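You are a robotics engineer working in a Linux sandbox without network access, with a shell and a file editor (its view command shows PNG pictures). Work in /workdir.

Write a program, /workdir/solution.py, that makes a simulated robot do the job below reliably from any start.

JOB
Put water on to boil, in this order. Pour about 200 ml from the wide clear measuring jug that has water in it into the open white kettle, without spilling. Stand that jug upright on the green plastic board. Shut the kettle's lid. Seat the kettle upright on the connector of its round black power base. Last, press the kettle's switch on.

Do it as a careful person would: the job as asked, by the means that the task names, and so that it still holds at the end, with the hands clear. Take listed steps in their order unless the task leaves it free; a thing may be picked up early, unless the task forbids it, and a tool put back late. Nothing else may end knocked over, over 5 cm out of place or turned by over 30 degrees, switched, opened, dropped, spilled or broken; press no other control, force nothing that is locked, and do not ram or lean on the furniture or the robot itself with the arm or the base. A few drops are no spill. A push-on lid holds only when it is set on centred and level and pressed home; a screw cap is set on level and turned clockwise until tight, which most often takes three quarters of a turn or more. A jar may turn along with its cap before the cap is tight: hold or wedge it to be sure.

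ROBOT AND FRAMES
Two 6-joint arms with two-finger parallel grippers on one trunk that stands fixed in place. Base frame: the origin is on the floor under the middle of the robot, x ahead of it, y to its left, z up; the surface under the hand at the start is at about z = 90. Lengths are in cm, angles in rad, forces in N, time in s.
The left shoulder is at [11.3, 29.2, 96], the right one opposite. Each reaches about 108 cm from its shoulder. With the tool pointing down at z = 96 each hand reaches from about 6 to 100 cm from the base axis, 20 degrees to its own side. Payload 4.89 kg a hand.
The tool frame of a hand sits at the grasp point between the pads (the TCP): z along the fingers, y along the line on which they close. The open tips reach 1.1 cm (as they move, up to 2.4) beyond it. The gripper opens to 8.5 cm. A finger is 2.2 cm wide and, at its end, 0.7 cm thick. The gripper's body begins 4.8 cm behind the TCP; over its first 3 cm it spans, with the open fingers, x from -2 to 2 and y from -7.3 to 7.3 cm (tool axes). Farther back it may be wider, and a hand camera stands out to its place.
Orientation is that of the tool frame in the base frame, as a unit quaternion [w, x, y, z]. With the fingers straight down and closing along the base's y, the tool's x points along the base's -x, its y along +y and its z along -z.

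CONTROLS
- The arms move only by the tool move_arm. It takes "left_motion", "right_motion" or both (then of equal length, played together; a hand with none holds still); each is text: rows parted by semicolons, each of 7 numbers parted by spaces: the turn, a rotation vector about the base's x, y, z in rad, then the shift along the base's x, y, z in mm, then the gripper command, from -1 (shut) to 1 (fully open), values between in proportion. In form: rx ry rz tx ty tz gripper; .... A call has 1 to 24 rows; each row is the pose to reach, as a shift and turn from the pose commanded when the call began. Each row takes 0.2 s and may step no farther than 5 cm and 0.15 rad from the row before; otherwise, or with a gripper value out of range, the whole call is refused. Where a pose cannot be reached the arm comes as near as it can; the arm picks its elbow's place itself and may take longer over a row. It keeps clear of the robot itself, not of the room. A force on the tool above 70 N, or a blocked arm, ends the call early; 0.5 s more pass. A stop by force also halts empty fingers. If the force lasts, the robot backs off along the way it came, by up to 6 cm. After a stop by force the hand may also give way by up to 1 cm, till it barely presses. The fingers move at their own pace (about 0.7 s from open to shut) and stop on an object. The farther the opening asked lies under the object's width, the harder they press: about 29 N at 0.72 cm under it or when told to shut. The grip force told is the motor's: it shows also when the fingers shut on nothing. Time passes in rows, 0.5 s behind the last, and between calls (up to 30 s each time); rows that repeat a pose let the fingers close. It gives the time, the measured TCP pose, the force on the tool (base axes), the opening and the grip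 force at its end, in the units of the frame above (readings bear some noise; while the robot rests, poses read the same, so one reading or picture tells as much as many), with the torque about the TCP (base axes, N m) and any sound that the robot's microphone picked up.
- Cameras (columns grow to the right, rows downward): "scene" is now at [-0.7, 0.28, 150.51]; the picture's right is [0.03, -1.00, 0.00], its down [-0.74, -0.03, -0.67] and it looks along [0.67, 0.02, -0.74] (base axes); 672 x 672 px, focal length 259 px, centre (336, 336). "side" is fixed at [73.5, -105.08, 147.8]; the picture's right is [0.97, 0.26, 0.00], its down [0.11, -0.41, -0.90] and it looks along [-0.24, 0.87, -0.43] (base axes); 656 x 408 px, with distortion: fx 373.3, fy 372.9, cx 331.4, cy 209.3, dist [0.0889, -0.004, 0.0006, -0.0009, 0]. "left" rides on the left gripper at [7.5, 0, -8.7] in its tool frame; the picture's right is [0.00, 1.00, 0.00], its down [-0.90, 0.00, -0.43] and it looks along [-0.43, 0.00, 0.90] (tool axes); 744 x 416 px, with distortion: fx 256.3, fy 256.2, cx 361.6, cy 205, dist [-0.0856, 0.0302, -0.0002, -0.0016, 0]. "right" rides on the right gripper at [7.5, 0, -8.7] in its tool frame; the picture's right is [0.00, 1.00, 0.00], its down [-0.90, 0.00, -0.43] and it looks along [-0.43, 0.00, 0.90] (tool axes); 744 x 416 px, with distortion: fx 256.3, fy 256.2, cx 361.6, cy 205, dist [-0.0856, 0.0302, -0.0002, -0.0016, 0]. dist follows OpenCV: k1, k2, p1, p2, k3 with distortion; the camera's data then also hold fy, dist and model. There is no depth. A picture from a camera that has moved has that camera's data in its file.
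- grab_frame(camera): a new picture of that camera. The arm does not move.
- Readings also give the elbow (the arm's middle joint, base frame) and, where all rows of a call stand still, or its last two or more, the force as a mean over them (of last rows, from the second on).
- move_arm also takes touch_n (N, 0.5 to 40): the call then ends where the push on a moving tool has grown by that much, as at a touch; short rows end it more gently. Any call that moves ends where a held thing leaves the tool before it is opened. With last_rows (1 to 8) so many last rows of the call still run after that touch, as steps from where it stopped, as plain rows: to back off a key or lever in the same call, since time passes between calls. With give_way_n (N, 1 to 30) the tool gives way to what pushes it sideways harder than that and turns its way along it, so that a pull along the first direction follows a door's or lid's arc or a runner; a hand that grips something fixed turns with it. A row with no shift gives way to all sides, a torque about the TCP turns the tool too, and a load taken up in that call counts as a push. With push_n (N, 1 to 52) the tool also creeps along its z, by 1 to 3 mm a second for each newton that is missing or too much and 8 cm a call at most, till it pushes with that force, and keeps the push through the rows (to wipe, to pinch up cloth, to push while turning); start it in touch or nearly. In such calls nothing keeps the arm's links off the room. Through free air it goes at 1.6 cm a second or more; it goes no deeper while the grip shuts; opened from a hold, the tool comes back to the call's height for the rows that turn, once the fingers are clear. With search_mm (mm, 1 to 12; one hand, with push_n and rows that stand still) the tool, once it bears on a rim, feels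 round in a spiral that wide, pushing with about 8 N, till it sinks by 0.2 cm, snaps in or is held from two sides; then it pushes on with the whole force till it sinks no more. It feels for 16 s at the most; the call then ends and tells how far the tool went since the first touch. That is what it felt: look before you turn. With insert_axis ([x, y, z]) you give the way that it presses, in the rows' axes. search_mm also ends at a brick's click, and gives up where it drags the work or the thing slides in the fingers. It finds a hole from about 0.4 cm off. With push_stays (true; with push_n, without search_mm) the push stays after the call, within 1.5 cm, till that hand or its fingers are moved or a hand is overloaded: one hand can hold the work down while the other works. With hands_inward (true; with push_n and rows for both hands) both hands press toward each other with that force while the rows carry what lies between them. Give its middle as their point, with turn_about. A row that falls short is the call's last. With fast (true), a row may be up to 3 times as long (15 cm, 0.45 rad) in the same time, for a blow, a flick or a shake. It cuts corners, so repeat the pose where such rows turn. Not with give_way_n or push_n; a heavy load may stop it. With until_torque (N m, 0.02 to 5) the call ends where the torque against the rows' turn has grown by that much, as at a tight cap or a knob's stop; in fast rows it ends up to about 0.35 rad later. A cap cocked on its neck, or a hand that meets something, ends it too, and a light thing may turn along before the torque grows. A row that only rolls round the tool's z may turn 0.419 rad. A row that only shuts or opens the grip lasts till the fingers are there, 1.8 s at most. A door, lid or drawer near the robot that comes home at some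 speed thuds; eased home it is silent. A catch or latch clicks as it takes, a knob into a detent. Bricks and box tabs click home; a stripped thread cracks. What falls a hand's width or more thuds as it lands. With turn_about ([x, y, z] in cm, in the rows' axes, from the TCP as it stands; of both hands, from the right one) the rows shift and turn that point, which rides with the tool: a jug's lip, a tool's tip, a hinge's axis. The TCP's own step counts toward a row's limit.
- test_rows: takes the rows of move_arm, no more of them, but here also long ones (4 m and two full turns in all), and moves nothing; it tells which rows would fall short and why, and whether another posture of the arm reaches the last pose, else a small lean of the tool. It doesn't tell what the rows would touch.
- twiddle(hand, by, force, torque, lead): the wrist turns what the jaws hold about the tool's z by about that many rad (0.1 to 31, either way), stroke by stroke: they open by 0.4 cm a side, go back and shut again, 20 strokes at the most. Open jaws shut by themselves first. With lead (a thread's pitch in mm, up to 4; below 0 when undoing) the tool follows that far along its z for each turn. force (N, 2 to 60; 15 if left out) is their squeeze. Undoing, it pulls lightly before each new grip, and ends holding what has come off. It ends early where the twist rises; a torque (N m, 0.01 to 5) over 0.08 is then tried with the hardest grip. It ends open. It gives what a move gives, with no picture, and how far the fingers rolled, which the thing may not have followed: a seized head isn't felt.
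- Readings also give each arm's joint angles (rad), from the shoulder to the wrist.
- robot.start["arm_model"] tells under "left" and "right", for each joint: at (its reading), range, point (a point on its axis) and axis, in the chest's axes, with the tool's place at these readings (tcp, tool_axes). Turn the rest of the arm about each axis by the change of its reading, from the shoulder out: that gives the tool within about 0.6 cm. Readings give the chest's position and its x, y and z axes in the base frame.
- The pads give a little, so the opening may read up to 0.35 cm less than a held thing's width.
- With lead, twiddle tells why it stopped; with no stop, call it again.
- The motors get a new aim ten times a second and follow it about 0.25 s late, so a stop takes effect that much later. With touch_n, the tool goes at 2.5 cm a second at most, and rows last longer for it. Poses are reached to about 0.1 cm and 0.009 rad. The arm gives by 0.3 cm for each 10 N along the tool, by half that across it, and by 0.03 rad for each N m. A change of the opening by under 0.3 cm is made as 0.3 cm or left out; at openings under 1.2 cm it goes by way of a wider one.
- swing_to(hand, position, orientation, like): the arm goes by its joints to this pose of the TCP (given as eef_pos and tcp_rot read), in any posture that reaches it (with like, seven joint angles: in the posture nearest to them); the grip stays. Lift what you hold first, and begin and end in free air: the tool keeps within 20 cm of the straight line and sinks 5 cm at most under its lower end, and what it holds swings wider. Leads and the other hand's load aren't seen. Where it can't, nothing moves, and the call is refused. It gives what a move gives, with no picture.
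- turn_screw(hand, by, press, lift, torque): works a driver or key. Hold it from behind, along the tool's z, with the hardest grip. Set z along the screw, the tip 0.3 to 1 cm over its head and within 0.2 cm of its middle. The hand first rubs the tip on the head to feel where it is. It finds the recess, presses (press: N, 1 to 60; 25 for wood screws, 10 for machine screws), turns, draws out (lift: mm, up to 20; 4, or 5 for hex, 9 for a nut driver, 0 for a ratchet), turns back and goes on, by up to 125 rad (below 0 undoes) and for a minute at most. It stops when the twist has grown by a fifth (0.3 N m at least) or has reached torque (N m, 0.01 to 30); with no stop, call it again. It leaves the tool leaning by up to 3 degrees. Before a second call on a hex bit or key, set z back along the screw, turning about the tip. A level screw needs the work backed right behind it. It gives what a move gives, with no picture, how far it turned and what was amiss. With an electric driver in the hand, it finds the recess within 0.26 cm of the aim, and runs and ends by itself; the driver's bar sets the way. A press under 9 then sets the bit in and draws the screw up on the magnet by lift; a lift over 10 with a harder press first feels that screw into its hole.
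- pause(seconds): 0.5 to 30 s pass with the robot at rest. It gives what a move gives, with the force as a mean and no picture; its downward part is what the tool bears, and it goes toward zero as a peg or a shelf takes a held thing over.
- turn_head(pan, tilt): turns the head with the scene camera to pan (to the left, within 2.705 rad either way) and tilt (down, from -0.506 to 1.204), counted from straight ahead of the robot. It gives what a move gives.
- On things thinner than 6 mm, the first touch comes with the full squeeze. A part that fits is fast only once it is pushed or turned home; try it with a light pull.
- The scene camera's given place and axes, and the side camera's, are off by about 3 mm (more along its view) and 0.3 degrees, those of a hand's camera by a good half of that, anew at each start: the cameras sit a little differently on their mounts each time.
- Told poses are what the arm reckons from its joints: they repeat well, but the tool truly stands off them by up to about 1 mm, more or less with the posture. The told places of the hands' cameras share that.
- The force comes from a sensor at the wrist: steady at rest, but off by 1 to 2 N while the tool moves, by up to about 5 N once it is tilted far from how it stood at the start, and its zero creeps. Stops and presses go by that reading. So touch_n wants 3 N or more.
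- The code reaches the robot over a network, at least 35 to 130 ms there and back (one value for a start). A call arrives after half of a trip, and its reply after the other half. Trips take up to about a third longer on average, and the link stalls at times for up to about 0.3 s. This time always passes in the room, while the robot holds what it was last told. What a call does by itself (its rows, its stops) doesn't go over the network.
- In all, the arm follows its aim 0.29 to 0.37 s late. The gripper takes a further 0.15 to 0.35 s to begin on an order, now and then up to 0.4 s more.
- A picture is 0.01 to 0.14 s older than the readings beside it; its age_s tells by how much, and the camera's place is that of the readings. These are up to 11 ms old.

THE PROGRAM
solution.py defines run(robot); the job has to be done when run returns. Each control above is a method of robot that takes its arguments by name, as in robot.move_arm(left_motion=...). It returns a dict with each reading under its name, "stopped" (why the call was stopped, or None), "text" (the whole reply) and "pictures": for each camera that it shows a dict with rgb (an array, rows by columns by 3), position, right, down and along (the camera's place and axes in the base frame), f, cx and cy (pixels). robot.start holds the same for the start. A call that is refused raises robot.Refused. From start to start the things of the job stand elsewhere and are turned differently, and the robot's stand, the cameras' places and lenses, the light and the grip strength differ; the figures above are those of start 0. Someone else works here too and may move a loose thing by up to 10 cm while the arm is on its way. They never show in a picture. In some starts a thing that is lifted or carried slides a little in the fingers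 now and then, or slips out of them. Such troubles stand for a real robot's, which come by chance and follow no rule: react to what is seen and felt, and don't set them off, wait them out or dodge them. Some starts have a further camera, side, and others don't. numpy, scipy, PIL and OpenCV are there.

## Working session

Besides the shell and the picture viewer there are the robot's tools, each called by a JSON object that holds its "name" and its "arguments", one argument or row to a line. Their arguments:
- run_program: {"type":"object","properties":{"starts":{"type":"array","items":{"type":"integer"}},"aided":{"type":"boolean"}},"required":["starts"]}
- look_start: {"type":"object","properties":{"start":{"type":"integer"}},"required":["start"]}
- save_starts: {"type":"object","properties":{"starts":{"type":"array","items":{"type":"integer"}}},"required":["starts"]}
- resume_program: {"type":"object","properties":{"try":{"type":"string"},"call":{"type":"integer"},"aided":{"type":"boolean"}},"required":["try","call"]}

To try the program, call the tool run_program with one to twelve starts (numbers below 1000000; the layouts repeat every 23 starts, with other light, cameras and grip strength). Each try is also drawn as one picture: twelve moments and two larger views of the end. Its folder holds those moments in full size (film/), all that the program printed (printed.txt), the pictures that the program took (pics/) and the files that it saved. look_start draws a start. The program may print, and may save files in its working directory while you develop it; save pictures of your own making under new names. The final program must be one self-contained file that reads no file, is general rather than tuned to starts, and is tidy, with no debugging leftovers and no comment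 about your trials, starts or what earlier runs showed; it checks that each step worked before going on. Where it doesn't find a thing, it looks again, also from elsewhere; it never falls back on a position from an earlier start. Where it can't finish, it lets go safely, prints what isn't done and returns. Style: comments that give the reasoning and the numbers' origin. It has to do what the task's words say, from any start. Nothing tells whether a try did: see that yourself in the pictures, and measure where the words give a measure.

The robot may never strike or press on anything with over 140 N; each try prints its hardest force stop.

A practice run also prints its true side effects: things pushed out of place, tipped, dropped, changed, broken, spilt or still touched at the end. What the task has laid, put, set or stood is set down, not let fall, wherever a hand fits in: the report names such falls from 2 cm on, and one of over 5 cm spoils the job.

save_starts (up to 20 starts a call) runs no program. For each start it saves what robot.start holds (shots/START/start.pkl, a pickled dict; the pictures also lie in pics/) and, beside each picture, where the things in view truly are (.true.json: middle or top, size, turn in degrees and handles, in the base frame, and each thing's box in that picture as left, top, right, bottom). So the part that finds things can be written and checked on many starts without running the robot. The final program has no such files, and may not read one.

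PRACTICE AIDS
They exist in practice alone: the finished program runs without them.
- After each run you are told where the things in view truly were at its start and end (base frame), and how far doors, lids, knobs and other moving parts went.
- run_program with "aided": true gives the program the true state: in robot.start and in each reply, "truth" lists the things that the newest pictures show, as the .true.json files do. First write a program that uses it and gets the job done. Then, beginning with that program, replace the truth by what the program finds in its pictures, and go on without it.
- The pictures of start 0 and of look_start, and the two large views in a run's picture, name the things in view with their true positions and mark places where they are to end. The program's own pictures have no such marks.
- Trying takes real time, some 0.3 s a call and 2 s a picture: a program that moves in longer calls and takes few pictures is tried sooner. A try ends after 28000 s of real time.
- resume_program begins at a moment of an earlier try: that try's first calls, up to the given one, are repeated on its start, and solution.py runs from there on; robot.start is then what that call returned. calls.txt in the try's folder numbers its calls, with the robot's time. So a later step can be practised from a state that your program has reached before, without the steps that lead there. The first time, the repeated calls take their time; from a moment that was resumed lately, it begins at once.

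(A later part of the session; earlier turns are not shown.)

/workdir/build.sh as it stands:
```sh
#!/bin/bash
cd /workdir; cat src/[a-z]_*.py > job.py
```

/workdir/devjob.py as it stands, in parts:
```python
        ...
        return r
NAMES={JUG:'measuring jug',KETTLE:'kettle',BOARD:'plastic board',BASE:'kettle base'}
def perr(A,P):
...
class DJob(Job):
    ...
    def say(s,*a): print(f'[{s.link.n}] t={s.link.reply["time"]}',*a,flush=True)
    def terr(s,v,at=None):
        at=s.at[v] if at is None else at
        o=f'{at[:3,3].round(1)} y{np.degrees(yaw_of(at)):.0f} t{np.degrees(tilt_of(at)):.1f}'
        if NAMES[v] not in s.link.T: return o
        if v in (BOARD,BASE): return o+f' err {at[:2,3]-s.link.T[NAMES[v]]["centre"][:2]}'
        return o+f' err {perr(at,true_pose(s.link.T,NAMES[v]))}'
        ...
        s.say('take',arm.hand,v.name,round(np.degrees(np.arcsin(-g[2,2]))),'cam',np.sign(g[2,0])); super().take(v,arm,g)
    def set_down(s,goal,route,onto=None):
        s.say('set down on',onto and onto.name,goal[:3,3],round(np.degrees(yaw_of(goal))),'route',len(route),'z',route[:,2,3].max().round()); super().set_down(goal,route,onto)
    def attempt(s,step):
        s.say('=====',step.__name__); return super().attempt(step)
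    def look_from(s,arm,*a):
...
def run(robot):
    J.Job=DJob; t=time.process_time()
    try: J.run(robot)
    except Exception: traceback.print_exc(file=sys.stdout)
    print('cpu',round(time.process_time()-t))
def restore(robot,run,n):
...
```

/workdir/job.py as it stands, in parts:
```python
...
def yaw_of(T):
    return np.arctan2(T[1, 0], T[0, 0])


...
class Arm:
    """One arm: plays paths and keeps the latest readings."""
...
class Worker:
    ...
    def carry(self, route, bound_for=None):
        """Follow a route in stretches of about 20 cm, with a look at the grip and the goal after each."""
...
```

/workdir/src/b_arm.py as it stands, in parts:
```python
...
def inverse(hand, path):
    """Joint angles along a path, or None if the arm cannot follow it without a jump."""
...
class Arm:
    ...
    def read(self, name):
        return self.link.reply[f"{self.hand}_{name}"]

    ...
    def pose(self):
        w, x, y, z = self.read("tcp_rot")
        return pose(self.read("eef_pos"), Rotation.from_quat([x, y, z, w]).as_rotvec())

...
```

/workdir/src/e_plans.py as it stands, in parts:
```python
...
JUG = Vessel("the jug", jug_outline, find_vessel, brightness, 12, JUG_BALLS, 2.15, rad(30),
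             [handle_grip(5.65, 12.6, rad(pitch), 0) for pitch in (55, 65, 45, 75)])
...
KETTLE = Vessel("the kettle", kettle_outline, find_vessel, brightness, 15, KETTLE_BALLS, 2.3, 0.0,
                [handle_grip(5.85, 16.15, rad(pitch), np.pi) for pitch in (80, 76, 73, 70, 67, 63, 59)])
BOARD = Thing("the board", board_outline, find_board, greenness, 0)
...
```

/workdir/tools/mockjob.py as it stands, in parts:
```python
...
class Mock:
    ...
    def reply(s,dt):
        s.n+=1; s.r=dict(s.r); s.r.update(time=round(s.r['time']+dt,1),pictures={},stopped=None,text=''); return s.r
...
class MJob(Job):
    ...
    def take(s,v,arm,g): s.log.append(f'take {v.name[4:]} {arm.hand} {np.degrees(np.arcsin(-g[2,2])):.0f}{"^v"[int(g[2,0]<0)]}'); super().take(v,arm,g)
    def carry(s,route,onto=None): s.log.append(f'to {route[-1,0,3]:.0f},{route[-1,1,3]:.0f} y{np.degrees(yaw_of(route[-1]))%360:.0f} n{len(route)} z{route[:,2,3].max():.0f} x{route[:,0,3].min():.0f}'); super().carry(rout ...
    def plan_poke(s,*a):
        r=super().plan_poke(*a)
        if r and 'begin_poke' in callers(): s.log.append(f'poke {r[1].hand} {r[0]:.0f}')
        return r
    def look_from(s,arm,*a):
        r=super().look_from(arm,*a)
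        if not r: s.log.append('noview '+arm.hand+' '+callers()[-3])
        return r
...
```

```bash
cd /workdir; export OMP_NUM_THREADS=1; sed -i 's/(80, 76, 73, 70, 67, 63, 59)/(73, 76, 70, 80, 67, 63, 59)/' src/e_plans.py; ./build.sh; python - <<'EOF'
s=open('/workdir/devjob.py').read()
s=s.replace("NAMES={JUG","""_follow=Arm.follow
def follow(s,path,*a,**k):
    ok=_follow(s,path,*a,**k)
    if not ok and not s.link.reply['stopped']: print(f'   [{s.link.n}] FELL SHORT',s.hand,s.joints,s.pose[:3,3],'goal',path[-1][:3,3],inverse(s.hand,path[-1]),'|',s.link.reply['text'][:400])
    return ok
Arm.follow=follow
NAMES={JUG""",1)
s=s.replace("""    def set_down(s,goal,route,onto=None):
        s.say('set down on',onto and onto.name,goal[:3,3],round(np.degrees(yaw_of(goal))),'route',len(route),'z',route[:,2,3].max().round()); super().set_down(goal,route,onto)
""","""    def carry(s,route,onto=None):
        s.say('carry to',onto and onto.name,route[-1][:3,3],round(np.degrees(yaw_of(route[-1]))),'route',len(route),'z',route[:,2,3].max().round()); super().carry(route,onto)
    def let_go(s,arm):
        if s.held: s.say('let go',s.terr(s.held),arm.read('contact_force'))
        super().let_go(arm)
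    def begin_poke(s,*a):
        arm,path=super().begin_poke(*a); s.say('poke',arm.hand,'z',path[0][:3,2],'x',path[0][:3,0]); return arm,path
""")
s=s.replace("""        return super().attempt(step)""","")
s=s.replace("t=time.process_time()","t=time.process_time(); print('wall',time.strftime('%T'))").replace("print('cpu',round(time.process_time()-t))","print('cpu',round(time.process_time()-t),'wall',time.strftime('%T'))")
open('/workdir/devjob.py','w').write(s)
EOF
python -c "import devjob"
```

```text
(no output)
```

{"name": "run_program", "arguments": {
  "starts": [14,28,11,13],
  "aided": true
}}

```text
start 14: the program ran to its end; ended at 343 s after 129 calls; force stops 0; side effects: none; picture: runs/017_start14/film.png
truly, at the start (base frame, cm): measuring jug middle [45.3, -0.9, 97.2], turned -87.0 degrees; kettle middle [52.4, 22.5, 99.8], turned -5.0 degrees; plastic board middle [50.4, -34.3, 90.5], turned 99.0 degrees; kettle lid middle [54.6, 22.4, 115.6], turned to 81.8 degrees (shut 0.0, open 82.0); kettle base middle [103.3, 17.6, 91.1], turned -145.0 degrees; kettle switch middle [54.0, 12.7, 92.2], turned to 0.0 degrees (shut 0.0, open 14.0)
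truly, at the end (base frame, cm): measuring jug middle [47.8, -26.1, 98.3], turned 165.0 degrees; kettle middle [100.3, 17.2, 101.4], turned -170.0 degrees; plastic board middle [50.4, -34.3, 90.5], turned 99.0 degrees; kettle lid middle [103.0, 17.6, 111.5], turned to -0.0 degrees (shut 0.0, open 82.0); kettle base middle [103.3, 17.6, 91.1], turned -145.0 degrees; kettle switch middle [96.3, 26.2, 92.9], turned to 14.0 degrees (shut 0.0, open 14.0)
truly, parts that move: kettle lid turns from 0 (shut) to 82 (open) degrees: 81.8 at the start, -0 to 81.8 on the way, -0 at the end; kettle switch turns from 0 (shut) to 14 (open) degrees: 0 at the start, 0 to 14 on the way, 14 at the end; top drawer slides from 0 (shut) to 420 (open) mm: 0 at the start, 0 to 0 on the way, 0 at the end; dial turns from 0 (shut) to 355 (open) degrees: 0 at the start, 0 to 0 on the way, 0 at the end; blender speed dial turns from 0 (shut) to 120 (open) degrees: 0 at the start, 0 to 0 on the way, 0 at the end; blender drive turns from 0 (shut) to 180 (open) degrees: 0 at the start, 0 to 0 on the way, 0 at the end; kitchen scale tare button slides from 0 (shut) to 2 (open) mm: -0 at the start, -0 to -0 on the way, -0 at the end
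0.0 err [0.2  0.04 0.  ] [ 0.   0.  -3.9] ev 13
[86] t=232.8   hold [49.1 23.1 93.2] y-8 t2.5 err [-0.3   0.23  0.19] [ 0.9  2.3 -0.9] grip [ 7.48 16.34] 75.5 2.4
[86] t=232.8 carry to None [51.1  23.06 93.  ] -30 route 7 z 93.0
[88] t=237.0   hold [51. 23. 93.] y-30 t0.2 err [-0.37  0.02  0.15] [-0.2  2.5 -0.7] grip [ 7.48 16.34] 75.5 2.4
   [90] t=244.0 stopped in row 17 (left hand): the force on the tool changed by as muc [] [57.64, 19.25, 106.12] [0.3, -0.7, -7.5]
[90] t=244.0 let go [50.9 23.1 89.9] y-30 t0.8 err [ 0.05 -0.01 -0.11] [-0.1  0.8 -0.4] [0.3, -0.7, -7.5]
[93] t=247.9   spot kettle lower/locate 1 NONE
[96] t=252.9   spot kettle lower/locate 2 [50.7 23.2 90. ] y-30 t0.0 err [-0.13  0.03  0.  ] [ 0.   0.  -0.9] ev 51
[99] t=260.0   spot kettle look_closely/locate 2 [50.8 23.3 90. ] y-30 t0.0 err [-0.04  0.16  0.  ] [ 0.   0.  -0.3] ev 55
[99] t=260.0 take left the kettle 63 cam -1.0
[102] t=270.6   spot kettle take/locate 1 [51.  23.2 90. ] y-29 t0.0 err [0.08 0.18 0.  ] [0. 0. 0.] ev 38
[108] t=283.1   hold [51.1 23.3 92.9] y-29 t0.4 err [ 0.02  0.12 -0.01] [0.2 0.3 0.2] grip [ 7.95 16.3 ] 63.0 2.36
[108] t=283.1 carry to None [103.41  17.69  94.59] -170 route 29 z 102.0
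[110] t=286.9   hold [ 56.8  22.1 101.5] y-62 t0.7 err [-0.01  0.01  0.02] [-0.5  0.4  0.4] grip [ 8.02 16.36] 63.0 2.36
[112] t=292.1   hold [ 73.4  18.2 101.5] y-99 t0.3 err [ 0.08  0.16 -0.07] [ 0.2 -0.2 -0. ] grip [ 8.07 16.3 ] 63.1 2.36
[114] t=296.4   hold [ 90.6  17.8 101.5] y-138 t0.3 err [-0.01  0.1   0.05] [-0.1  0.2 -0.4] grip [ 8.06 16.24] 63.2 2.36
[116] t=301.2   hold [103.6  17.6  94.7] y-170 t0.4 err [-0.02  0.01  0.09] [0.4 0.1 0.7] grip [ 8.12 16.24] 63.1 2.36
   [118] t=307.9 stopped in row 17 (left hand): the force on the tool changed by as muc [] [95.35, 16.29, 107.86] [0.0, -1.4, -5.2]
[118] t=307.9 let go [103.5  17.7  91.7] y-170 t0.7 err [-0.15  0.12  0.1 ] [ 0.4  0.6 -0.3] [0.0, -1.4, -5.2]
[121] t=313.0   spot kettle lower/locate 1 [103.4  17.8  91.7] y-170 t0.2 err [-0.02 -0.09  0.15] [-0.1  0.2  0.3] ev 35
[121] t=313.0 ===== press_switch
[124] t=320.5   spot kettle press_switch/begin_poke 1 [103.4  17.9  91.6] y-169 t0.2 err [-0.08 -0.16  0.03] [ 0.2 -0.1  1.6] ev 17
[124] t=320.5 poke left z [ 0.49 -0.09 -0.87] x [-0.72 -0.59 -0.35]
   [126] t=332.6 stopped in row 23 (left hand): the force on the tool changed by as muc ['heard: click'] [95.87, 26.85, 95.62] [-0.6, -0.8, 2.9]
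The kettle is on.
[128] t=337.5 ===== withdraw
cpu 110 wall 00:38:02

start 28: the program ran to its end; ended at 341 s after 119 calls; force stops 0; side effects: none; picture: runs/017_start28/film.png
truly, at the start (base frame, cm): measuring jug middle [41.0, -15.0, 97.2], turned 171.0 degrees; kettle middle [46.5, 23.4, 99.8], turned -36.0 degrees; plastic board middle [46.1, -46.1, 90.5], turned -92.0 degrees; kettle lid middle [48.3, 22.2, 115.6], turned to 81.9 degrees (shut 0.0, open 82.0); kettle base middle [98.9, 15.8, 91.1], turned 173.0 degrees; kettle switch middle [42.8, 14.2, 92.2], turned to 0.0 degrees (shut 0.0, open 14.0)
truly, at the end (base frame, cm): measuring jug middle [45.4, -36.9, 98.3], turned 136.0 degrees; kettle middle [95.6, 15.5, 101.4], turned -166.0 degrees; plastic board middle [46.1, -46.1, 90.5], turned -92.0 degrees; kettle lid middle [98.3, 16.1, 111.5], turned to -0.0 degrees (shut 0.0, open 82.0); kettle base middle [98.9, 15.8, 91.1], turned 174.0 degrees; kettle switch middle [91.1, 24.2, 92.9], turned to 14.0 degrees (shut 0.0, open 14.0)
truly, parts that move: kettle lid turns from 0 (shut) to 82 (open) degrees: 81.9 at the start, -0 to 81.9 on the way, -0 at the end; kettle switch turns from 0 (shut) to 14 (open) degrees: 0 at the start, 0 to 14 on the way, 14 at the end; top drawer slides from 0 (shut) to 420 (open) mm: 0 at the start, 0 to 0 on the way, 0 at the end; dial turns from 0 (shut) to 355 (open) degrees: 0 at the start, 0 to 0 on the way, 0 at the end; blender speed dial turns from 0 (shut) to 120 (open) degrees: 0 at the start, 0 to 0 on the way, 0 at the end; kitchen scale tare button slides from 0 (shut) to 2 (open) mm: -0 at the start, -0 to -0 on the way, -0 at the end; blender drive turns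 from 0 (shut) to 180 (open) degrees: 0 at the start, 0 to 0 on the way, 0 at the end
, -2.3, -2.4]
[65] t=191.9 let go [ 46.5 -38.1  91.2] y135 t0.6 err [-0.03  0.08  0.06] [ 0.   0.6 -0.2] [2.3, -2.3, -2.4]
[68] t=195.8   spot jug lower/locate 1 [ 46.5 -38.1  91.1] y135 t0.0 err [-0.04  0.06  0.05] [0.  0.  0.4] ev 27
[68] t=195.8 ===== shut_lid
[71] t=201.4   spot kettle look_closely/locate 2 [44.  25.4 90. ] y-34 t0.0 err [-0.09  0.2   0.  ] [0.  0.  1.6] ev 47
[74] t=214.4   spot kettle shut_lid/begin_poke 1 NONE
[74] t=214.4 poke left z [-0.14  0.1  -0.98] x [-0.81  0.55  0.17]
   [76] t=224.2 None ['heard: click'] [44.99, 24.51, 120.21] [0.4, 0.3, 0.9]
[79] t=227.4 ===== seat_kettle
[82] t=233.3   spot power base seat_kettle/locate 1 [98.9 15.8 90.2] y-0 t0.8 err [-0.04  0.01] ev 20
[85] t=237.7   spot power base look_at_base/locate 1 [98.9 15.9 90.1] y-0 t0.7 err [-0.04  0.11] ev 33
[88] t=251.4   spot kettle look_closely/locate 2 [44.2 25.5 90. ] y-35 t0.0 err [-0.05  0.37  0.  ] [0.  0.  0.5] ev 47
[88] t=251.4 take left the kettle 70 cam -1.0
[92] t=264.3   spot kettle take/locate 1 [44.  25.2 90. ] y-36 t0.0 err [ 0.01 -0.04  0.  ] [ 0.   0.  -0.1] ev 33
[98] t=277.2   hold [43.9 25.2 92.8] y-37 t0.2 err [ 0.09 -0.13 -0.02] [-0.  -0.2  0.1] grip [ 7.81 16.32] 70.1 2.35
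[98] t=277.2 carry to None [98.86 15.89 94.72] -170 route 32 z 104.0
[100] t=281.2   hold [ 46.8  24.1 104.6] y-64 t0.4 err [ 0.07 -0.05 -0.04] [-0.3  0.3 -0.7] grip [ 7.77 16.36] 70.3 2.35
[102] t=285.3   hold [ 65.4  17.7 104.4] y-101 t0.5 err [ 0.12 -0.01  0.03] [-0.1 -0.5 -0.3] grip [ 7.84 16.26] 69.8 2.35
[104] t=290.4   hold [ 85.1  15.8 104.6] y-138 t0.1 err [-0.01 -0.01  0.04] [ 0.1 -0.1 -0.2] grip [ 7.86 16.23] 69.8 2.31
[106] t=294.6   hold [98.9 15.9 94.6] y-170 t0.1 err [0.01 0.06 0.02] [ 0.   0.1 -0.5] grip [ 7.89 16.24] 69.7 2.31
   [108] t=302.9 stopped in row 19 (left hand): the force on the tool changed by as muc [] [91.04, 14.49, 107.78] [-0.5, -0.8, -7.5]
[108] t=302.9 let go [99.2 15.8 91.7] y-170 t1.3 err [ 0.5   0.01 -0.23] [ 0.3 -1.7  0.1] [-0.5, -0.8, -7.5]
[111] t=308.5   spot kettle lower/locate 1 [99.2 15.9 91.9] y-170 t0.8 err [-0.05 -0.    0.11] [ 0.  -0.4 -0.3] ev 28
[111] t=308.5 ===== press_switch
[114] t=317.7   spot kettle press_switch/begin_poke 1 [99.2 15.9 91.8] y-168 t2.1 err [-0.05 -0.01  0.06] [0.1 0.9 1.3] ev 13
[114] t=317.7 poke left z [ 0.63  0.11 -0.77] x [-0.66  0.6  -0.45]
   [116] t=329.9 None ['heard: click'] [91.29, 24.14, 95.32] [2.5, -0.6, 5.8]
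The kettle is on.
[118] t=334.9 ===== withdraw
cpu 120 wall 00:38:34

start 11: the program ran to its end; ended at 292 s after 109 calls; force stops 0; side effects: none; picture: runs/017_start11/film.png
truly, at the start (base frame, cm): measuring jug middle [41.5, -7.1, 97.2], turned -38.0 degrees; kettle middle [40.0, 14.7, 99.8], turned 166.0 degrees; plastic board middle [42.0, -41.1, 90.5], turned -91.0 degrees; kettle lid middle [37.9, 15.2, 115.6], turned to 81.8 degrees (shut 0.0, open 82.0); kettle base middle [91.6, 3.5, 91.1], turned 121.0 degrees; kettle switch middle [40.0, 24.7, 92.2], turned to 0.0 degrees (shut 0.0, open 14.0)
truly, at the end (base frame, cm): measuring jug middle [42.9, -42.4, 98.3], turned -61.0 degrees; kettle middle [87.5, 3.7, 101.9], turned -170.0 degrees; plastic board middle [42.0, -41.1, 90.5], turned -91.0 degrees; kettle lid middle [89.3, 4.8, 112.2], turned to -0.0 degrees (shut 0.0, open 82.0); kettle base middle [91.6, 3.5, 91.1], turned 121.0 degrees; kettle switch middle [84.4, 12.1, 92.4], turned to 14.0 degrees (shut 0.0, open 14.0)
truly, parts that move: kettle lid turns from 0 (shut) to 82 (open) degrees: 81.8 at the start, -0 to 81.8 on the way, -0 at the end; kettle switch turns from 0 (shut) to 14 (open) degrees: 0 at the start, 0 to 14 on the way, 14 at the end; dial turns from 0 (shut) to 355 (open) degrees: 0 at the start, 0 to 0 on the way, 0 at the end; top drawer slides from 0 (shut) to 420 (open) mm: 0 at the start, 0 to 0 on the way, 0 at the end; second drawer slides from 0 (shut) to 420 (open) mm: 0 at the start, 0 to 0 on the way, 0 at the end; blender speed dial turns from 0 (shut) to 120 (open) degrees: 0 at the start, 0 to 0 on the way, 0 at the end; kitchen scale tare button slides from 0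 (shut) to 2 (open) mm: -0 at the start, -0 to -0 on the way, -0 at the end
, -1.3]
[58] t=154.4   spot jug lower/locate 1 [ 42.  -41.1  91.1] y-61 t0.0 err [-0.05 -0.13  0.05] [0.  0.  0.5] ev 37
[58] t=154.4 ===== shut_lid
[61] t=159.3   spot kettle look_closely/locate 2 [43.3 14.  90. ] y166 t0.0 err [-0.24 -0.14  0.  ] [0.  0.  0.4] ev 68
[65] t=174.9   spot kettle shut_lid/begin_poke 1 [43.1 13.8 90. ] y166 t0.0 err [-0.12  0.09  0.  ] [0.  0.  0.1] ev 32
[65] t=174.9 poke left z [ 0.17 -0.04 -0.98] x [-0.96  0.24 -0.17]
   [66] t=180.6 None ['heard: click'] [35.83, 15.87, 120.95] [-0.4, 0.6, -0.6]
[70] t=187.5 ===== seat_kettle
[73] t=192.6   spot power base seat_kettle/locate 1 [91.7  3.4 89.9] y-0 t0.9 err [ 0.08 -0.07] ev 18
[76] t=196.2   spot power base look_at_base/locate 1 [91.7  3.4 89.9] y-0 t1.0 err [ 0.09 -0.1 ] ev 28
[79] t=212.6   spot kettle look_closely/locate 2 [43. 14. 90.] y166 t0.0 err [ 0.01 -0.04  0.  ] [ 0.   0.  -0.1] ev 56
[79] t=212.6 take left the kettle 70 cam -1.0
[82] t=222.1   spot kettle take/locate 1 [43.1 13.9 90. ] y166 t0.0 err [-0.08  0.02  0.  ] [0.  0.  0.5] ev 19
[88] t=234.1   hold [43.4 13.7 92.7] y166 t0.9 err [-0.18  0.07 -0.22] [0.2 0.9 0.4] grip [ 7.77 16.63] 70.8 2.32
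[88] t=234.1 carry to None [91.66  3.4  94.52] -170 route 30 z 104.0
[90] t=238.0   hold [ 46.   12.5 104.6] y171 t0.3 err [-0.15  0.07 -0.15] [-0.2  1.   0.1] grip [ 7.76 16.52] 70.7 2.32
[92] t=242.0   hold [ 61.2   4.5 104.4] y177 t0.5 err [-0.16  0.12 -0.08] [0.4 0.9 0.4] grip [ 7.82 16.5 ] 70.4 2.32
[94] t=246.4   hold [ 78.    3.4 104.4] y-176 t0.5 err [-0.11  0.08 -0.09] [-0.3  0.9 -0.5] grip [ 7.82 16.45] 70.4 2.32
[96] t=251.5   hold [91.7  3.4 94.6] y-170 t0.2 err [-0.15  0.13 -0.08] [-0.   0.9  0. ] grip [ 7.81 16.44] 70.4 2.32
   [98] t=257.0 stopped in row 12 (left hand): the force on the tool changed by as muc [] [83.89, 2.11, 108.72] [-2.0, 0.7, -5.5]
[98] t=257.0 let go [91.7  3.5 92.3] y-170 t0.4 err [-0.02  0.09 -0.07] [-0.2  0.4 -0.2] [-2.0, 0.7, -5.5]
[101] t=262.1   spot kettle lower/locate 1 [91.5  3.4 92.4] y-169 t6.2 err [-0.01  0.84 -0.01] [ 4.3 -0.4  0.8] ev 24
[101] t=262.1 ===== press_switch
[104] t=270.4   spot kettle press_switch/begin_poke 1 [91.7  3.6 92.2] y-168 t6.8 err [-0.21  0.66 -0.25] [3.1 1.1 1.8] ev 18
[104] t=270.4 poke left z [ 0.22 -0.26 -0.94] x [-0.61  0.71 -0.34]
   [106] t=282.0 stopped in row 21 (left hand): the force on the tool changed by as muc ['heard: click'] [84.12, 12.09, 95.2] [0.6, 1.0, 0.4]
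The kettle is on.
[108] t=286.9 ===== withdraw
cpu 96 wall 00:37:26

start 13: the program ran to its end; ended at 452 s after 163 calls; force stops 0; side effects: none; picture: runs/017_start13/film.png
truly, at the start (base frame, cm): measuring jug middle [50.6, -5.2, 97.2], turned 1.0 degrees; kettle middle [42.2, 17.4, 99.8], turned -99.0 degrees; plastic board middle [48.8, -36.0, 90.5], turned -90.0 degrees; kettle lid middle [41.9, 15.2, 115.6], turned to 81.8 degrees (shut 0.0, open 82.0); kettle base middle [98.2, 17.7, 91.5], turned 100.0 degrees; kettle switch middle [32.3, 16.5, 92.2], turned to 0.0 degrees (shut 0.0, open 14.0)
truly, at the end (base frame, cm): measuring jug middle [47.3, -28.1, 98.3], turned 164.0 degrees; kettle middle [96.5, 14.5, 102.0], turned -159.0 degrees; plastic board middle [48.8, -36.0, 90.5], turned -90.0 degrees; kettle lid middle [99.2, 14.7, 112.2], turned to -0.0 degrees (shut 0.0, open 82.0); kettle base middle [98.8, 17.0, 91.5], turned 100.0 degrees; kettle switch middle [90.9, 23.3, 94.2], turned to 14.0 degrees (shut 0.0, open 14.0)
truly, parts that move: kettle lid turns from 0 (shut) to 82 (open) degrees: 81.8 at the start, -0 to 81.8 on the way, -0 at the end; kettle switch turns from 0 (shut) to 14 (open) degrees: 0 at the start, 0 to 14 on the way, 14 at the end; dial turns from 0 (shut) to 355 (open) degrees: 0 at the start, 0 to 0 on the way, 0 at the end; top drawer slides from 0 (shut) to 420 (open) mm: 0 at the start, 0 to 0 on the way, 0 at the end; blender speed dial turns from 0 (shut) to 120 (open) degrees: 0 at the start, 0 to 0 on the way, 0 at the end; kitchen scale tare button slides from 0 (shut) to 2 (open) mm: -0 at the start, -0 to -0 on the way, -0 at the end; blender drive turns from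 0 (shut) to 180 (open) degrees: 0 at the start, 0 to 0 on the way, 0 at the end
22.5 stopped in row 14 (left hand): the force on the tool changed by as muc [] [42.3, 17.59, 120.94] [-0.2, 1.3, 2.1]
   [120] t=325.6 None ['heard: click'] [42.27, 17.51, 124.72] [-0.7, 0.3, 0.1]
[121] t=325.6 ===== seat_kettle
[124] t=331.8   spot power base seat_kettle/locate 1 [98.4 17.4 90.2] y0 t1.5 err [ 0.16 -0.35] ev 18
[127] t=335.8   spot power base look_at_base/locate 1 [98.1 17.4 90.4] y0 t1.8 err [-0.1  -0.28] ev 30
[130] t=347.3   spot kettle look_closely/locate 2 [42.5 20.4 90. ] y-100 t0.0 err [ 0.1  -0.16  0.  ] [ 0.   0.  -1.8] ev 39
[130] t=347.3 take left the kettle 73 cam -1.0
[134] t=359.0   spot kettle take/locate 1 [43.2 20.3 90. ] y-100 t0.0 err [0.11 0.51 0.  ] [ 0.   0.  -1.2] ev 37
[140] t=372.0   hold [43.7 20.3 93.1] y-99 t1.1 err [0.11 0.55 0.17] [ 1.  -0.1 -0. ] grip [ 7.73 16.06] 73.2 2.41
[140] t=372.0 carry to None [98.15 17.42 95.  ] -170 route 31 z 104.0
[142] t=375.8   hold [ 46.6  18.5 103.5] y-115 t5.3 err [0.16 0.43 0.04] [ 0.1  0.2 -0.2] grip [ 7.79 16.4 ] 67.3 2.44
Going on from a new look: the kettle has slid in the fingers.
[142] t=375.8 carry to None [98.15 17.42 95.  ] -160 route 26 z 104.0
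[144] t=388.3   hold [ 61.5  16.3 103.5] y-128 t6.7 err [-0.03  0.46  0.04] [0.3 0.8 0.1] grip [ 7.89 16.6 ] 60.7 2.31
Going on from a new look: the kettle has slid in the fingers.
[144] t=388.3 carry to None [98.15 17.42 95.  ] -150 route 21 z 104.0
[146] t=399.6   hold [ 70.1  17.3 104.4] y-134 t0.3 err [-0.    0.42  0.05] [ 0.1  1.  -0.3] grip [ 7.92 16.61] 60.7 2.31
[148] t=404.2   hold [ 86.8  17.5 104. ] y-142 t0.1 err [0.1  0.34 0.01] [-0.1  0.   0.1] grip [ 7.93 16.6 ] 60.7 2.31
[150] t=409.0   hold [98.1 17.4 95.1] y-150 t0.2 err [ 0.17  0.42 -0.03] [-0.1 -0.2 -0.3] grip [ 7.96 16.59] 60.6 2.31
   [152] t=415.1 stopped in row 14 (left hand): the force on the tool changed by as muc [] [90.95, 13.71, 109.02] [0.5, -0.3, -4.5]
[152] t=415.1 let go [98.2 17.6 92.5] y-150 t0.9 err [-0.06  0.49  0.04] [-0.3  0.8  0.1] [0.5, -0.3, -4.5]
[155] t=420.7   spot kettle lower/locate 1 [98.6 17.1 92.4] y-156 t4.2 err [-0.02 -0.38  0.07] [-4.2  0.4 -0.4] ev 41
[155] t=420.7 ===== press_switch
[158] t=428.8   spot kettle press_switch/begin_poke 1 [98.2 17.4 92.6] y-155 t5.3 err [ 0.24 -0.77  0.31] [-5.3 -0.5  0.6] ev 23
[158] t=428.8 poke left z [ 0.28 -0.2  -0.94] x [-0.95 -0.19 -0.24]
   [160] t=441.4 None ['heard: click'] [89.79, 23.62, 96.3] [1.5, 0.0, 4.5]
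The kettle is on.
[162] t=446.6 ===== withdraw
cpu 171 wall 00:42:06
```

```bash
cd /workdir; ls; wc -l src/*.py job.py; cat solution.py; cat build.sh; ls runs | tail -20
```

```text
__pycache__
build.sh
dev.py
devjob.py
devlib.py
job.py
pics
runs
shots
solution.py
src
src_old
start0
tools
viz
   138 src/a_geometry.py
   243 src/b_arm.py
    53 src/c_things.py
   299 src/d_vision.py
   226 src/e_plans.py
    46 src/f_water.py
   342 src/g_job.py
   224 src/h_steps.py
  1571 job.py
  3142 total
import sys; sys.path.insert(0,'/workdir')
from devjob import run
#!/bin/bash
cd /workdir; cat src/[a-z]_*.py > job.py
006_start0
007_start0
008_start0
009_start0
010_start0
010_start1
010_start2
010_start3
011_start3
012_start3
013_start3
014_start3
015_start3
016_start0
016_start13
016_start6
017_start11
017_start13
017_start14
017_start28
```

```bash
cd /workdir; cat src/a_geometry.py src/b_arm.py
```

```text
import itertools
from dataclasses import dataclass
from functools import partial

import cv2
import numpy as np
from scipy.spatial.transform import Rotation

rad = np.radians
UP = np.array([0.0, 0.0, 1.0])
COUNTER = 90.0  # height of the counter top


class Unfinished(Exception):
    """A step cannot be done; the message says why."""


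class Upset(Unfinished):
    """Something has moved or slipped; the step can begin again from a new look."""


# ---------------------------------------------------------------- poses
# A pose is a 4 x 4 matrix in the base frame (cm); a path is a stack of poses.

def unit(v):
    return v / np.linalg.norm(v, axis=-1, keepdims=True)


def heading(yaw):
    return np.stack([np.cos(yaw), np.sin(yaw), np.zeros_like(yaw, float)], -1)


def wrap(angle):
    return (angle + np.pi) % (2 * np.pi) - np.pi


def pose(at=(0, 0, 0), turn=(0, 0, 0)):
    """The pose at a point, turned by a rotation vector."""
    T = np.eye(4)
    T[:3, :3] = Rotation.from_rotvec(np.array(turn, float)).as_matrix()
    T[:3, 3] = at
    return T


def upright(at, yaw):
    return pose(at, (0, 0, yaw))


def leaning(at, yaw, tilt):
    """An upright pose tipped toward its -x; arrays give a path."""
    angles = np.stack(np.broadcast_arrays(yaw, -np.asarray(tilt)), -1)
    T = np.tile(np.eye(4), (*angles.shape[:-1], 1, 1))
    T[..., :3, :3], T[..., :3, 3] = Rotation.from_euler("ZY", angles).as_matrix(), at
    return T


def yaw_of(T):
    return np.arctan2(T[1, 0], T[0, 0])


def tilt_of(T):
    return np.arccos(np.clip(T[2, 2], -1, 1))


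def shifted(T, by):
    return pose(by) @ T


def backed(T, by):
    """The tool pose drawn back along its fingers."""
    return T @ pose((0, 0, -by))


def placed(T, points):
    """Points given in the frame T (a pose or a path), in the base frame."""
    return np.asarray(points, float) @ np.swapaxes(T[..., :3, :3], -1, -2) + T[..., None, :3, 3]


def point(T, p):
    return T[:3, :3] @ np.asarray(p, float) + T[:3, 3]


def tool_pose(at, yaw, pitch, roll=0.0):
    """Fingers heading along yaw, pitched down; at roll 0 they close level, the camera on top."""
    h = heading(yaw)
    z = h * np.cos(pitch) - UP * np.sin(pitch)
    x = h * np.sin(pitch) + UP * np.cos(pitch)
    T = pose(at)
    T[:3, :3] = np.c_[x, np.cross(z, x), z]
    return T @ pose(turn=(0, 0, roll))


def turn_between(A, B):
    return Rotation.from_matrix(B[..., :3, :3] @ np.swapaxes(A[..., :3, :3], -1, -2)).as_rotvec()


def gap(A, B):
    """Distance and angle between two poses."""
    return (np.linalg.norm(B[..., :3, 3] - A[..., :3, 3], axis=-1),
            np.linalg.norm(turn_between(A, B), axis=-1))


def within(A, B, distance, degrees):
    apart, angle = gap(A, B)
    return apart < distance and angle < rad(degrees)


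def blend(A, B, share):
    """The pose this far from A to B; an array of shares gives a path."""
    share = np.asarray(share)[..., None]
    T = A + share[..., None] * (B - A)
    T[..., :3, :3] = Rotation.from_rotvec(share * turn_between(A, B)).as_matrix() @ A[:3, :3]
    return T


def pivoted(pivot, angle, shift=(0, 0, 0)):
    """A turn about the y axis through a point, then a shift."""
    return pose(pivot + shift, (0, angle, 0)) @ pose(-pivot)


def line(*poses):
    """The straight path through these poses, in steps fine enough to check for collisions."""
    path = [poses[:1]]
    for A, B in itertools.pairwise(poses):
        distance, angle = gap(A, B)
        path.append(blend(A, B, np.linspace(0, 1, int(max(distance / 2.5, angle / 0.1)) + 2)[1:]))
    return np.concatenate(path)


def ring(radius, z, n, start=0.0, end=2 * np.pi):
    return radius * heading(start + (np.arange(n) + 0.5) * (end - start) / n) + z * UP


def balls(a, b, radius, n):
    """A rod from a to b as n balls: rows of x, y, z, radius."""
    return np.c_[np.linspace(a, b, n), np.full(n, radius)]


# ---------------------------------------------------------------- the arms
# Link lengths and joint ranges are those of robot.start["arm_model"]. The formulas are for the right
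# arm; the left one is its mirror image. Only the posture of the start (elbow up, wrist bent down) is
# used, so that move_arm can play every path and the links go where they were planned to go.
ARM_FOOT = np.array([6.0, -42.0, 96.0])
UPPER_ARM, FOREARM, WRIST_OFFSET, WRIST_LINK, HAND = 42.5, 39.2, 13.4, 10.0, 24.2
# The ranges less a margin; the elbow stays bent and the wrist away from its two singular positions.
JOINT_LOW = np.array([-2.0, -1.55, 0.25, -1.08, 0.35, -3.0])
JOINT_HIGH = np.array([2.0, 1.85, 2.72, 4.69, 2.75, 3.0])
MIRROR = {"right": np.eye(4), "left": np.diag([1.0, -1.0, 1.0, 1.0])}

# The hand camera in the tool frame: columns are the picture's right, its down and the line of sight.
CAMERA = np.array([[0, -0.9029, -0.4297, 7.5], [1, 0, 0, 0], [0, -0.4297, 0.9029, -8.7], [0, 0, 0, 1.0]])


def forward(hand, q):
    """Tool poses for rows of joint angles, and the links as balls (upper arm first)."""
    u = heading(q[:, 0])
    v = np.cross(UP, u)

    def lean(angle):
        return UP * np.cos(angle)[:, None] + u * np.sin(angle)[:, None]

    pitch = q[:, 1] + q[:, 2] - q[:, 3]
    link = lean(pitch + np.pi / 2)
    elbow = ARM_FOOT + UPPER_ARM * lean(q[:, 1])
    wrist = elbow + FOREARM * lean(q[:, 1] + q[:, 2])
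    z = v * np.cos(q[:, 4:5]) - lean(pitch) * np.sin(q[:, 4:5])
    x = -link * np.cos(q[:, 5:6]) - np.cross(z, link) * np.sin(q[:, 5:6])
    T = np.tile(np.eye(4), (len(q), 1, 1))
    T[:, :3] = np.stack([x, np.cross(z, x), z, wrist + WRIST_OFFSET * v + WRIST_LINK * link + HAND * z], -1)
    # The upper arm runs 13.8 cm beside the plane of the forearm; radii as the pictures show them.
    rods = [(ARM_FOOT + 4 * v, ARM_FOOT + 16 * v, 6.3, 3), (ARM_FOOT + 13.8 * v, elbow + 13.8 * v, 5.7, 9),
            (elbow + 2 * v, elbow + 15 * v, 6.0, 3), (elbow + 0.7 * v, wrist + 0.7 * v, 4.5, 9),
            (wrist - 1.3 * v, wrist + WRIST_OFFSET * v, 4.4, 4),
            (wrist + WRIST_OFFSET * v - link, wrist + WRIST_OFFSET * v + WRIST_LINK * link, 4.4, 3)]
    centres = np.concatenate([np.linspace(a, b, n, axis=1) for a, b, _, n in rods], 1)
    radii = np.concatenate([np.full(n, r) for _, _, r, n in rods])
    return MIRROR[hand] @ T @ MIRROR[hand], centres @ MIRROR[hand][:3, :3], radii


def inverse(hand, path):
    """Joint angles along a path, or None if the arm cannot follow it without a jump."""
    T = MIRROR[hand] @ np.reshape(path, (-1, 4, 4)) @ MIRROR[hand]
    x, z = T[:, :3, 0], T[:, :3, 2]
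    w = T[:, :3, 3] - HAND * z - ARM_FOOT
    with np.errstate(invalid="ignore", divide="ignore"):
        pan = np.arctan2(w[:, 1], w[:, 0]) - np.arcsin(WRIST_OFFSET / np.hypot(w[:, 0], w[:, 1]))
        u = heading(pan)
        bend = np.arccos((z * np.cross(UP, u)).sum(1))
        pitch = np.arctan2(-(z * u).sum(1), -z[:, 2])
        link = u * np.cos(pitch)[:, None] - UP * np.sin(pitch)[:, None]
        w = w - WRIST_LINK * link
        out, up = (w * u).sum(1), w[:, 2]
        elbow = np.arccos((out ** 2 + up ** 2 - UPPER_ARM ** 2 - FOREARM ** 2) / (2 * UPPER_ARM * FOREARM))
        lift = np.arctan2(out, up) - np.arctan2(FOREARM * np.sin(elbow), UPPER_ARM + FOREARM * np.cos(elbow))
        roll = np.arctan2(-(x * np.cross(z, link)).sum(1), -(x * link).sum(1))
        q = np.c_[pan, lift, elbow, wrap(lift + elbow - pitch - 1.8) + 1.8, bend, roll]
        smooth = (np.abs(np.diff(q, axis=0)) < 0.45).all()
        return q if smooth and (q > JOINT_LOW).all() and (q < JOINT_HIGH).all() else None


def hand_balls(opening):
    """The hand in the tool frame: its body, the camera on its stalk, the knuckles, and last the fingers."""
    knuckle = 3.9 + 0.13 * opening
    fingers = [[0, side * (opening / 2 + out), z, r] for side in (-1, 1)
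               for out, z, r in ((0.4, 1.2, 1.2), (0.5, -0.6, 1.3), (1.7, -3.0, 1.8))]
    return np.vstack([balls((0, 0, -26.2), (0, 0, -9.2), 4.5, 6), balls((8.3, -2, -10.3), (8.3, 2, -10.3), 2.5, 2),
                      balls((0, -knuckle, -7.5), (0, knuckle, -7.5), 2.6, 2), fingers])


def arm_balls(hand, q, opening):
    """The whole arm as balls along rows of joint angles: centres and radii."""
    T, centres, radii = forward(hand, q)
    tool = hand_balls(opening)
    return np.concatenate([centres, placed(T, tool[:, :3])], 1), np.r_[radii, tool[:, 3]]


def camera_pose(eye, target, yaw):
    """The tool pose that puts the camera at eye, the picture's top toward yaw. The target is to show
    a little above the picture's middle, since the fingers are in its lower half."""
    along = unit(target - eye)
    down = -unit(heading(yaw) - along * (along @ heading(yaw)))
    T = pose(eye)
    T[:3, :3] = np.c_[np.cross(down, along), down, along]
    T = T @ pose(turn=(-0.15, 0, 0)) @ np.linalg.inv(CAMERA)
    T[:3, :3] = Rotation.from_matrix(T[:3, :3]).as_matrix()
    return T


# ---------------------------------------------------------------- obstacles
# An obstacle is a function that gives the distance of points from it (below zero inside).

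def box(low, high, frame=np.eye(4)):
    middle, half, back = np.add(high, low) / 2, np.subtract(high, low) / 2, np.linalg.inv(frame)

    def distance(p):
        d = np.abs(p @ back[:3, :3].T + back[:3, 3] - middle) - half
        return np.linalg.norm(np.maximum(d, 0), axis=-1) + np.minimum(d.max(-1), 0)
    return distance


def cone(frame, foot_radius, top_radius, height):
    def distance(p):
        d = (p - frame[:3, 3]) @ frame[:3, :3]
        out = np.hypot(d[..., 0], d[..., 1]) - np.interp(d[..., 2], (0, height), (foot_radius, top_radius))
        over = np.abs(d[..., 2] - height / 2) - height / 2
        return np.hypot(np.maximum(out, 0), np.maximum(over, 0)) + np.minimum(np.maximum(out, over), 0)
    return distance


def cluster(centres, radii):
    def distance(p):
        squares = (p ** 2).sum(-1)[..., None] - 2 * p @ centres.T + (centres ** 2).sum(-1)
        return (np.sqrt(np.maximum(squares, 0)) - radii).min(-1)
    return distance


def clearance(obstacles, centres, radii):
    return min(((distance(centres) - radii).min() for distance in obstacles), default=np.inf)


def arm_clearance(hand, q, opening, obstacles, touched=()):
    """Least distance of the arm from the obstacles and from itself; the fingers may meet `touched`."""
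    centres, radii = arm_balls(hand, q, opening)
    tool, fingers = len(hand_balls(0)), 6

    def between(a, b):
        return (np.linalg.norm(centres[:, a, None] - centres[:, None, b], axis=-1)
                - radii[a, None] - radii[b]).min()

    # The first four balls are the shoulder, which stays where it is; the forearm ends with the 24th.
    return min(clearance(obstacles, centres[:, 4:], radii[4:]),
               clearance(touched, centres[:, 4:-fingers], radii[4:-fingers]),
               between(slice(-tool, None), slice(0, 24)) + 0.5, between(slice(24, -tool), slice(0, 12)) + 0.5)


def effort(turns):
    """What turns of the joints cost; the last ones move little mass, so they count for less."""
    return np.abs(turns * np.array([1, 1, 1, 0.7, 0.5, 0.3])).max(-1).sum()


def joint_line(*stations):
    return np.vstack([np.linspace(a, b, int(np.abs(b - a).max() / 0.05) + 2)
                      for a, b in zip(stations, stations[1:])])


def plan_way(hand, start, goal, opening, obstacles):
    """Joint angles of a free way between two postures: straight, else over a way point; or None."""
    ends = min(arm_clearance(hand, q[None], opening, obstacles) for q in (start, goal))
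    lifted = []
    for q in (start, goal):
        T = forward(hand, q[None])[0][0]
        away = [shifted(T, (-back, 0, up)) for up, back in ((8, 0), (16, 0), (16, 8), (26, 8), (6, 12), (10, 22))]
        away.append(backed(T, 14))
        lifted.append([[]] + [[h[0]] for h in map(partial(inverse, hand), away) if h is not None])
    ways = [[start, *a, *b, goal] for a in lifted[0] for b in lifted[1]]
    dice = np.random.default_rng(0)
    for spread in np.linspace(0.1, 0.7, 400):
        via = np.clip((start + goal) / 2 + dice.normal(0, spread, 6), JOINT_LOW + 0.05, JOINT_HIGH - 0.05)
        a, b = (options[dice.integers(len(options))] for options in lifted)
        ways.append([start, *a, via, *b, goal])
    ways.sort(key=lambda way: effort(np.diff(way, axis=0)) + 0.1 * len(way))
    for needed, way in itertools.product((2.5, 1.2), ways):
        q = joint_line(*way)
        if all(arm_clearance(hand, part, opening, obstacles) >= min(needed, ends - 0.3) for part in (q[::6], q)):
            return q
    return None


class Link:
    """The calls to the robot, with the latest readings and what was heard."""

    def __init__(self, robot):
        self.robot, self.reply, self.clicks = robot, dict(robot.start), 0

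    def call(self, name, **arguments):
        try:
            reply = getattr(self.robot, name)(**arguments)
        except self.robot.Refused as refusal:
            raise Unfinished(f"the robot refused {name}: {refusal}") from refusal
        self.reply.update(reply)
        self.clicks += sum(text.count("click") for text in reply["text"].splitlines() if text.startswith("heard"))
        return reply


class Arm:
    """One arm: plays paths and keeps the latest readings."""

    def __init__(self, link, hand):
        self.link, self.hand = link, hand
        self.opening = min(self.read("gripper_width"), 8.5)

    def read(self, name):
        return self.link.reply[f"{self.hand}_{name}"]

    @property
    def pose(self):
        w, x, y, z = self.read("tcp_rot")
        return pose(self.read("eef_pos"), Rotation.from_quat([x, y, z, w]).as_rotvec())

    @property
    def joints(self):
        return np.delete(self.read("joint angles"), 2)  # the third of the seven readings is a blank

    def body(self):
        centres, radii = arm_balls(self.hand, self.joints[None], self.read("gripper_width"))
        return centres[0], radii

    def play(self, rows, **options):
        """One call of move_arm; rows are (turn, shift) from where the tool stands."""
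        grip = self.opening / 4.25 - 1
        text = "; ".join(" ".join(f"{x:.5f}" for x in (*turn, *(10 * np.asarray(shift)), grip))
                         for turn, shift in rows)
        return self.link.call("move_arm", **{f"{self.hand}_motion": text}, **options)

    def grip(self, opening):
        self.opening = opening
        self.play([((0, 0, 0), (0, 0, 0))])
        return self.read("gripper_width")

    def follow(self, path, step=4.0, turn=0.13, **options):
        """Play a path at up to `step` cm and `turn` rad a row. False if the arm stopped short of its end."""
        distance, angle = gap(path[:-1], path[1:])
        progress = np.r_[0, np.cumsum(np.maximum(distance / step, angle / turn) + 1e-9)]
        # The arm rests between calls, so each call speeds up and slows down over two rows.
        for start, end in itertools.pairwise(np.linspace(0, progress[-1], int(progress[-1] / 21.9) + 2)):
            n = max(int(np.ceil(end - start)) + 2, 3)
            speed = np.minimum(np.minimum(np.arange(1, n + 1), np.arange(n, 0, -1)), 3)
            marks = np.interp(start + (end - start) * np.cumsum(speed) / speed.sum(),
                              progress, np.arange(len(path)))
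            here = self.pose
            poses = [blend(path[int(m)], path[min(int(m) + 1, len(path) - 1)], m % 1) for m in marks]
            reply = self.play([(turn_between(here, T), T[:3, 3] - here[:3, 3]) for T in poses], **options)
            distance, angle = gap(self.pose, poses[-1])
            if reply["stopped"] or distance > 0.6 or angle > 0.04:
                return False
        return True

    def go(self, *poses, **options):
        return self.follow(line(self.pose, *poses), **options)
```

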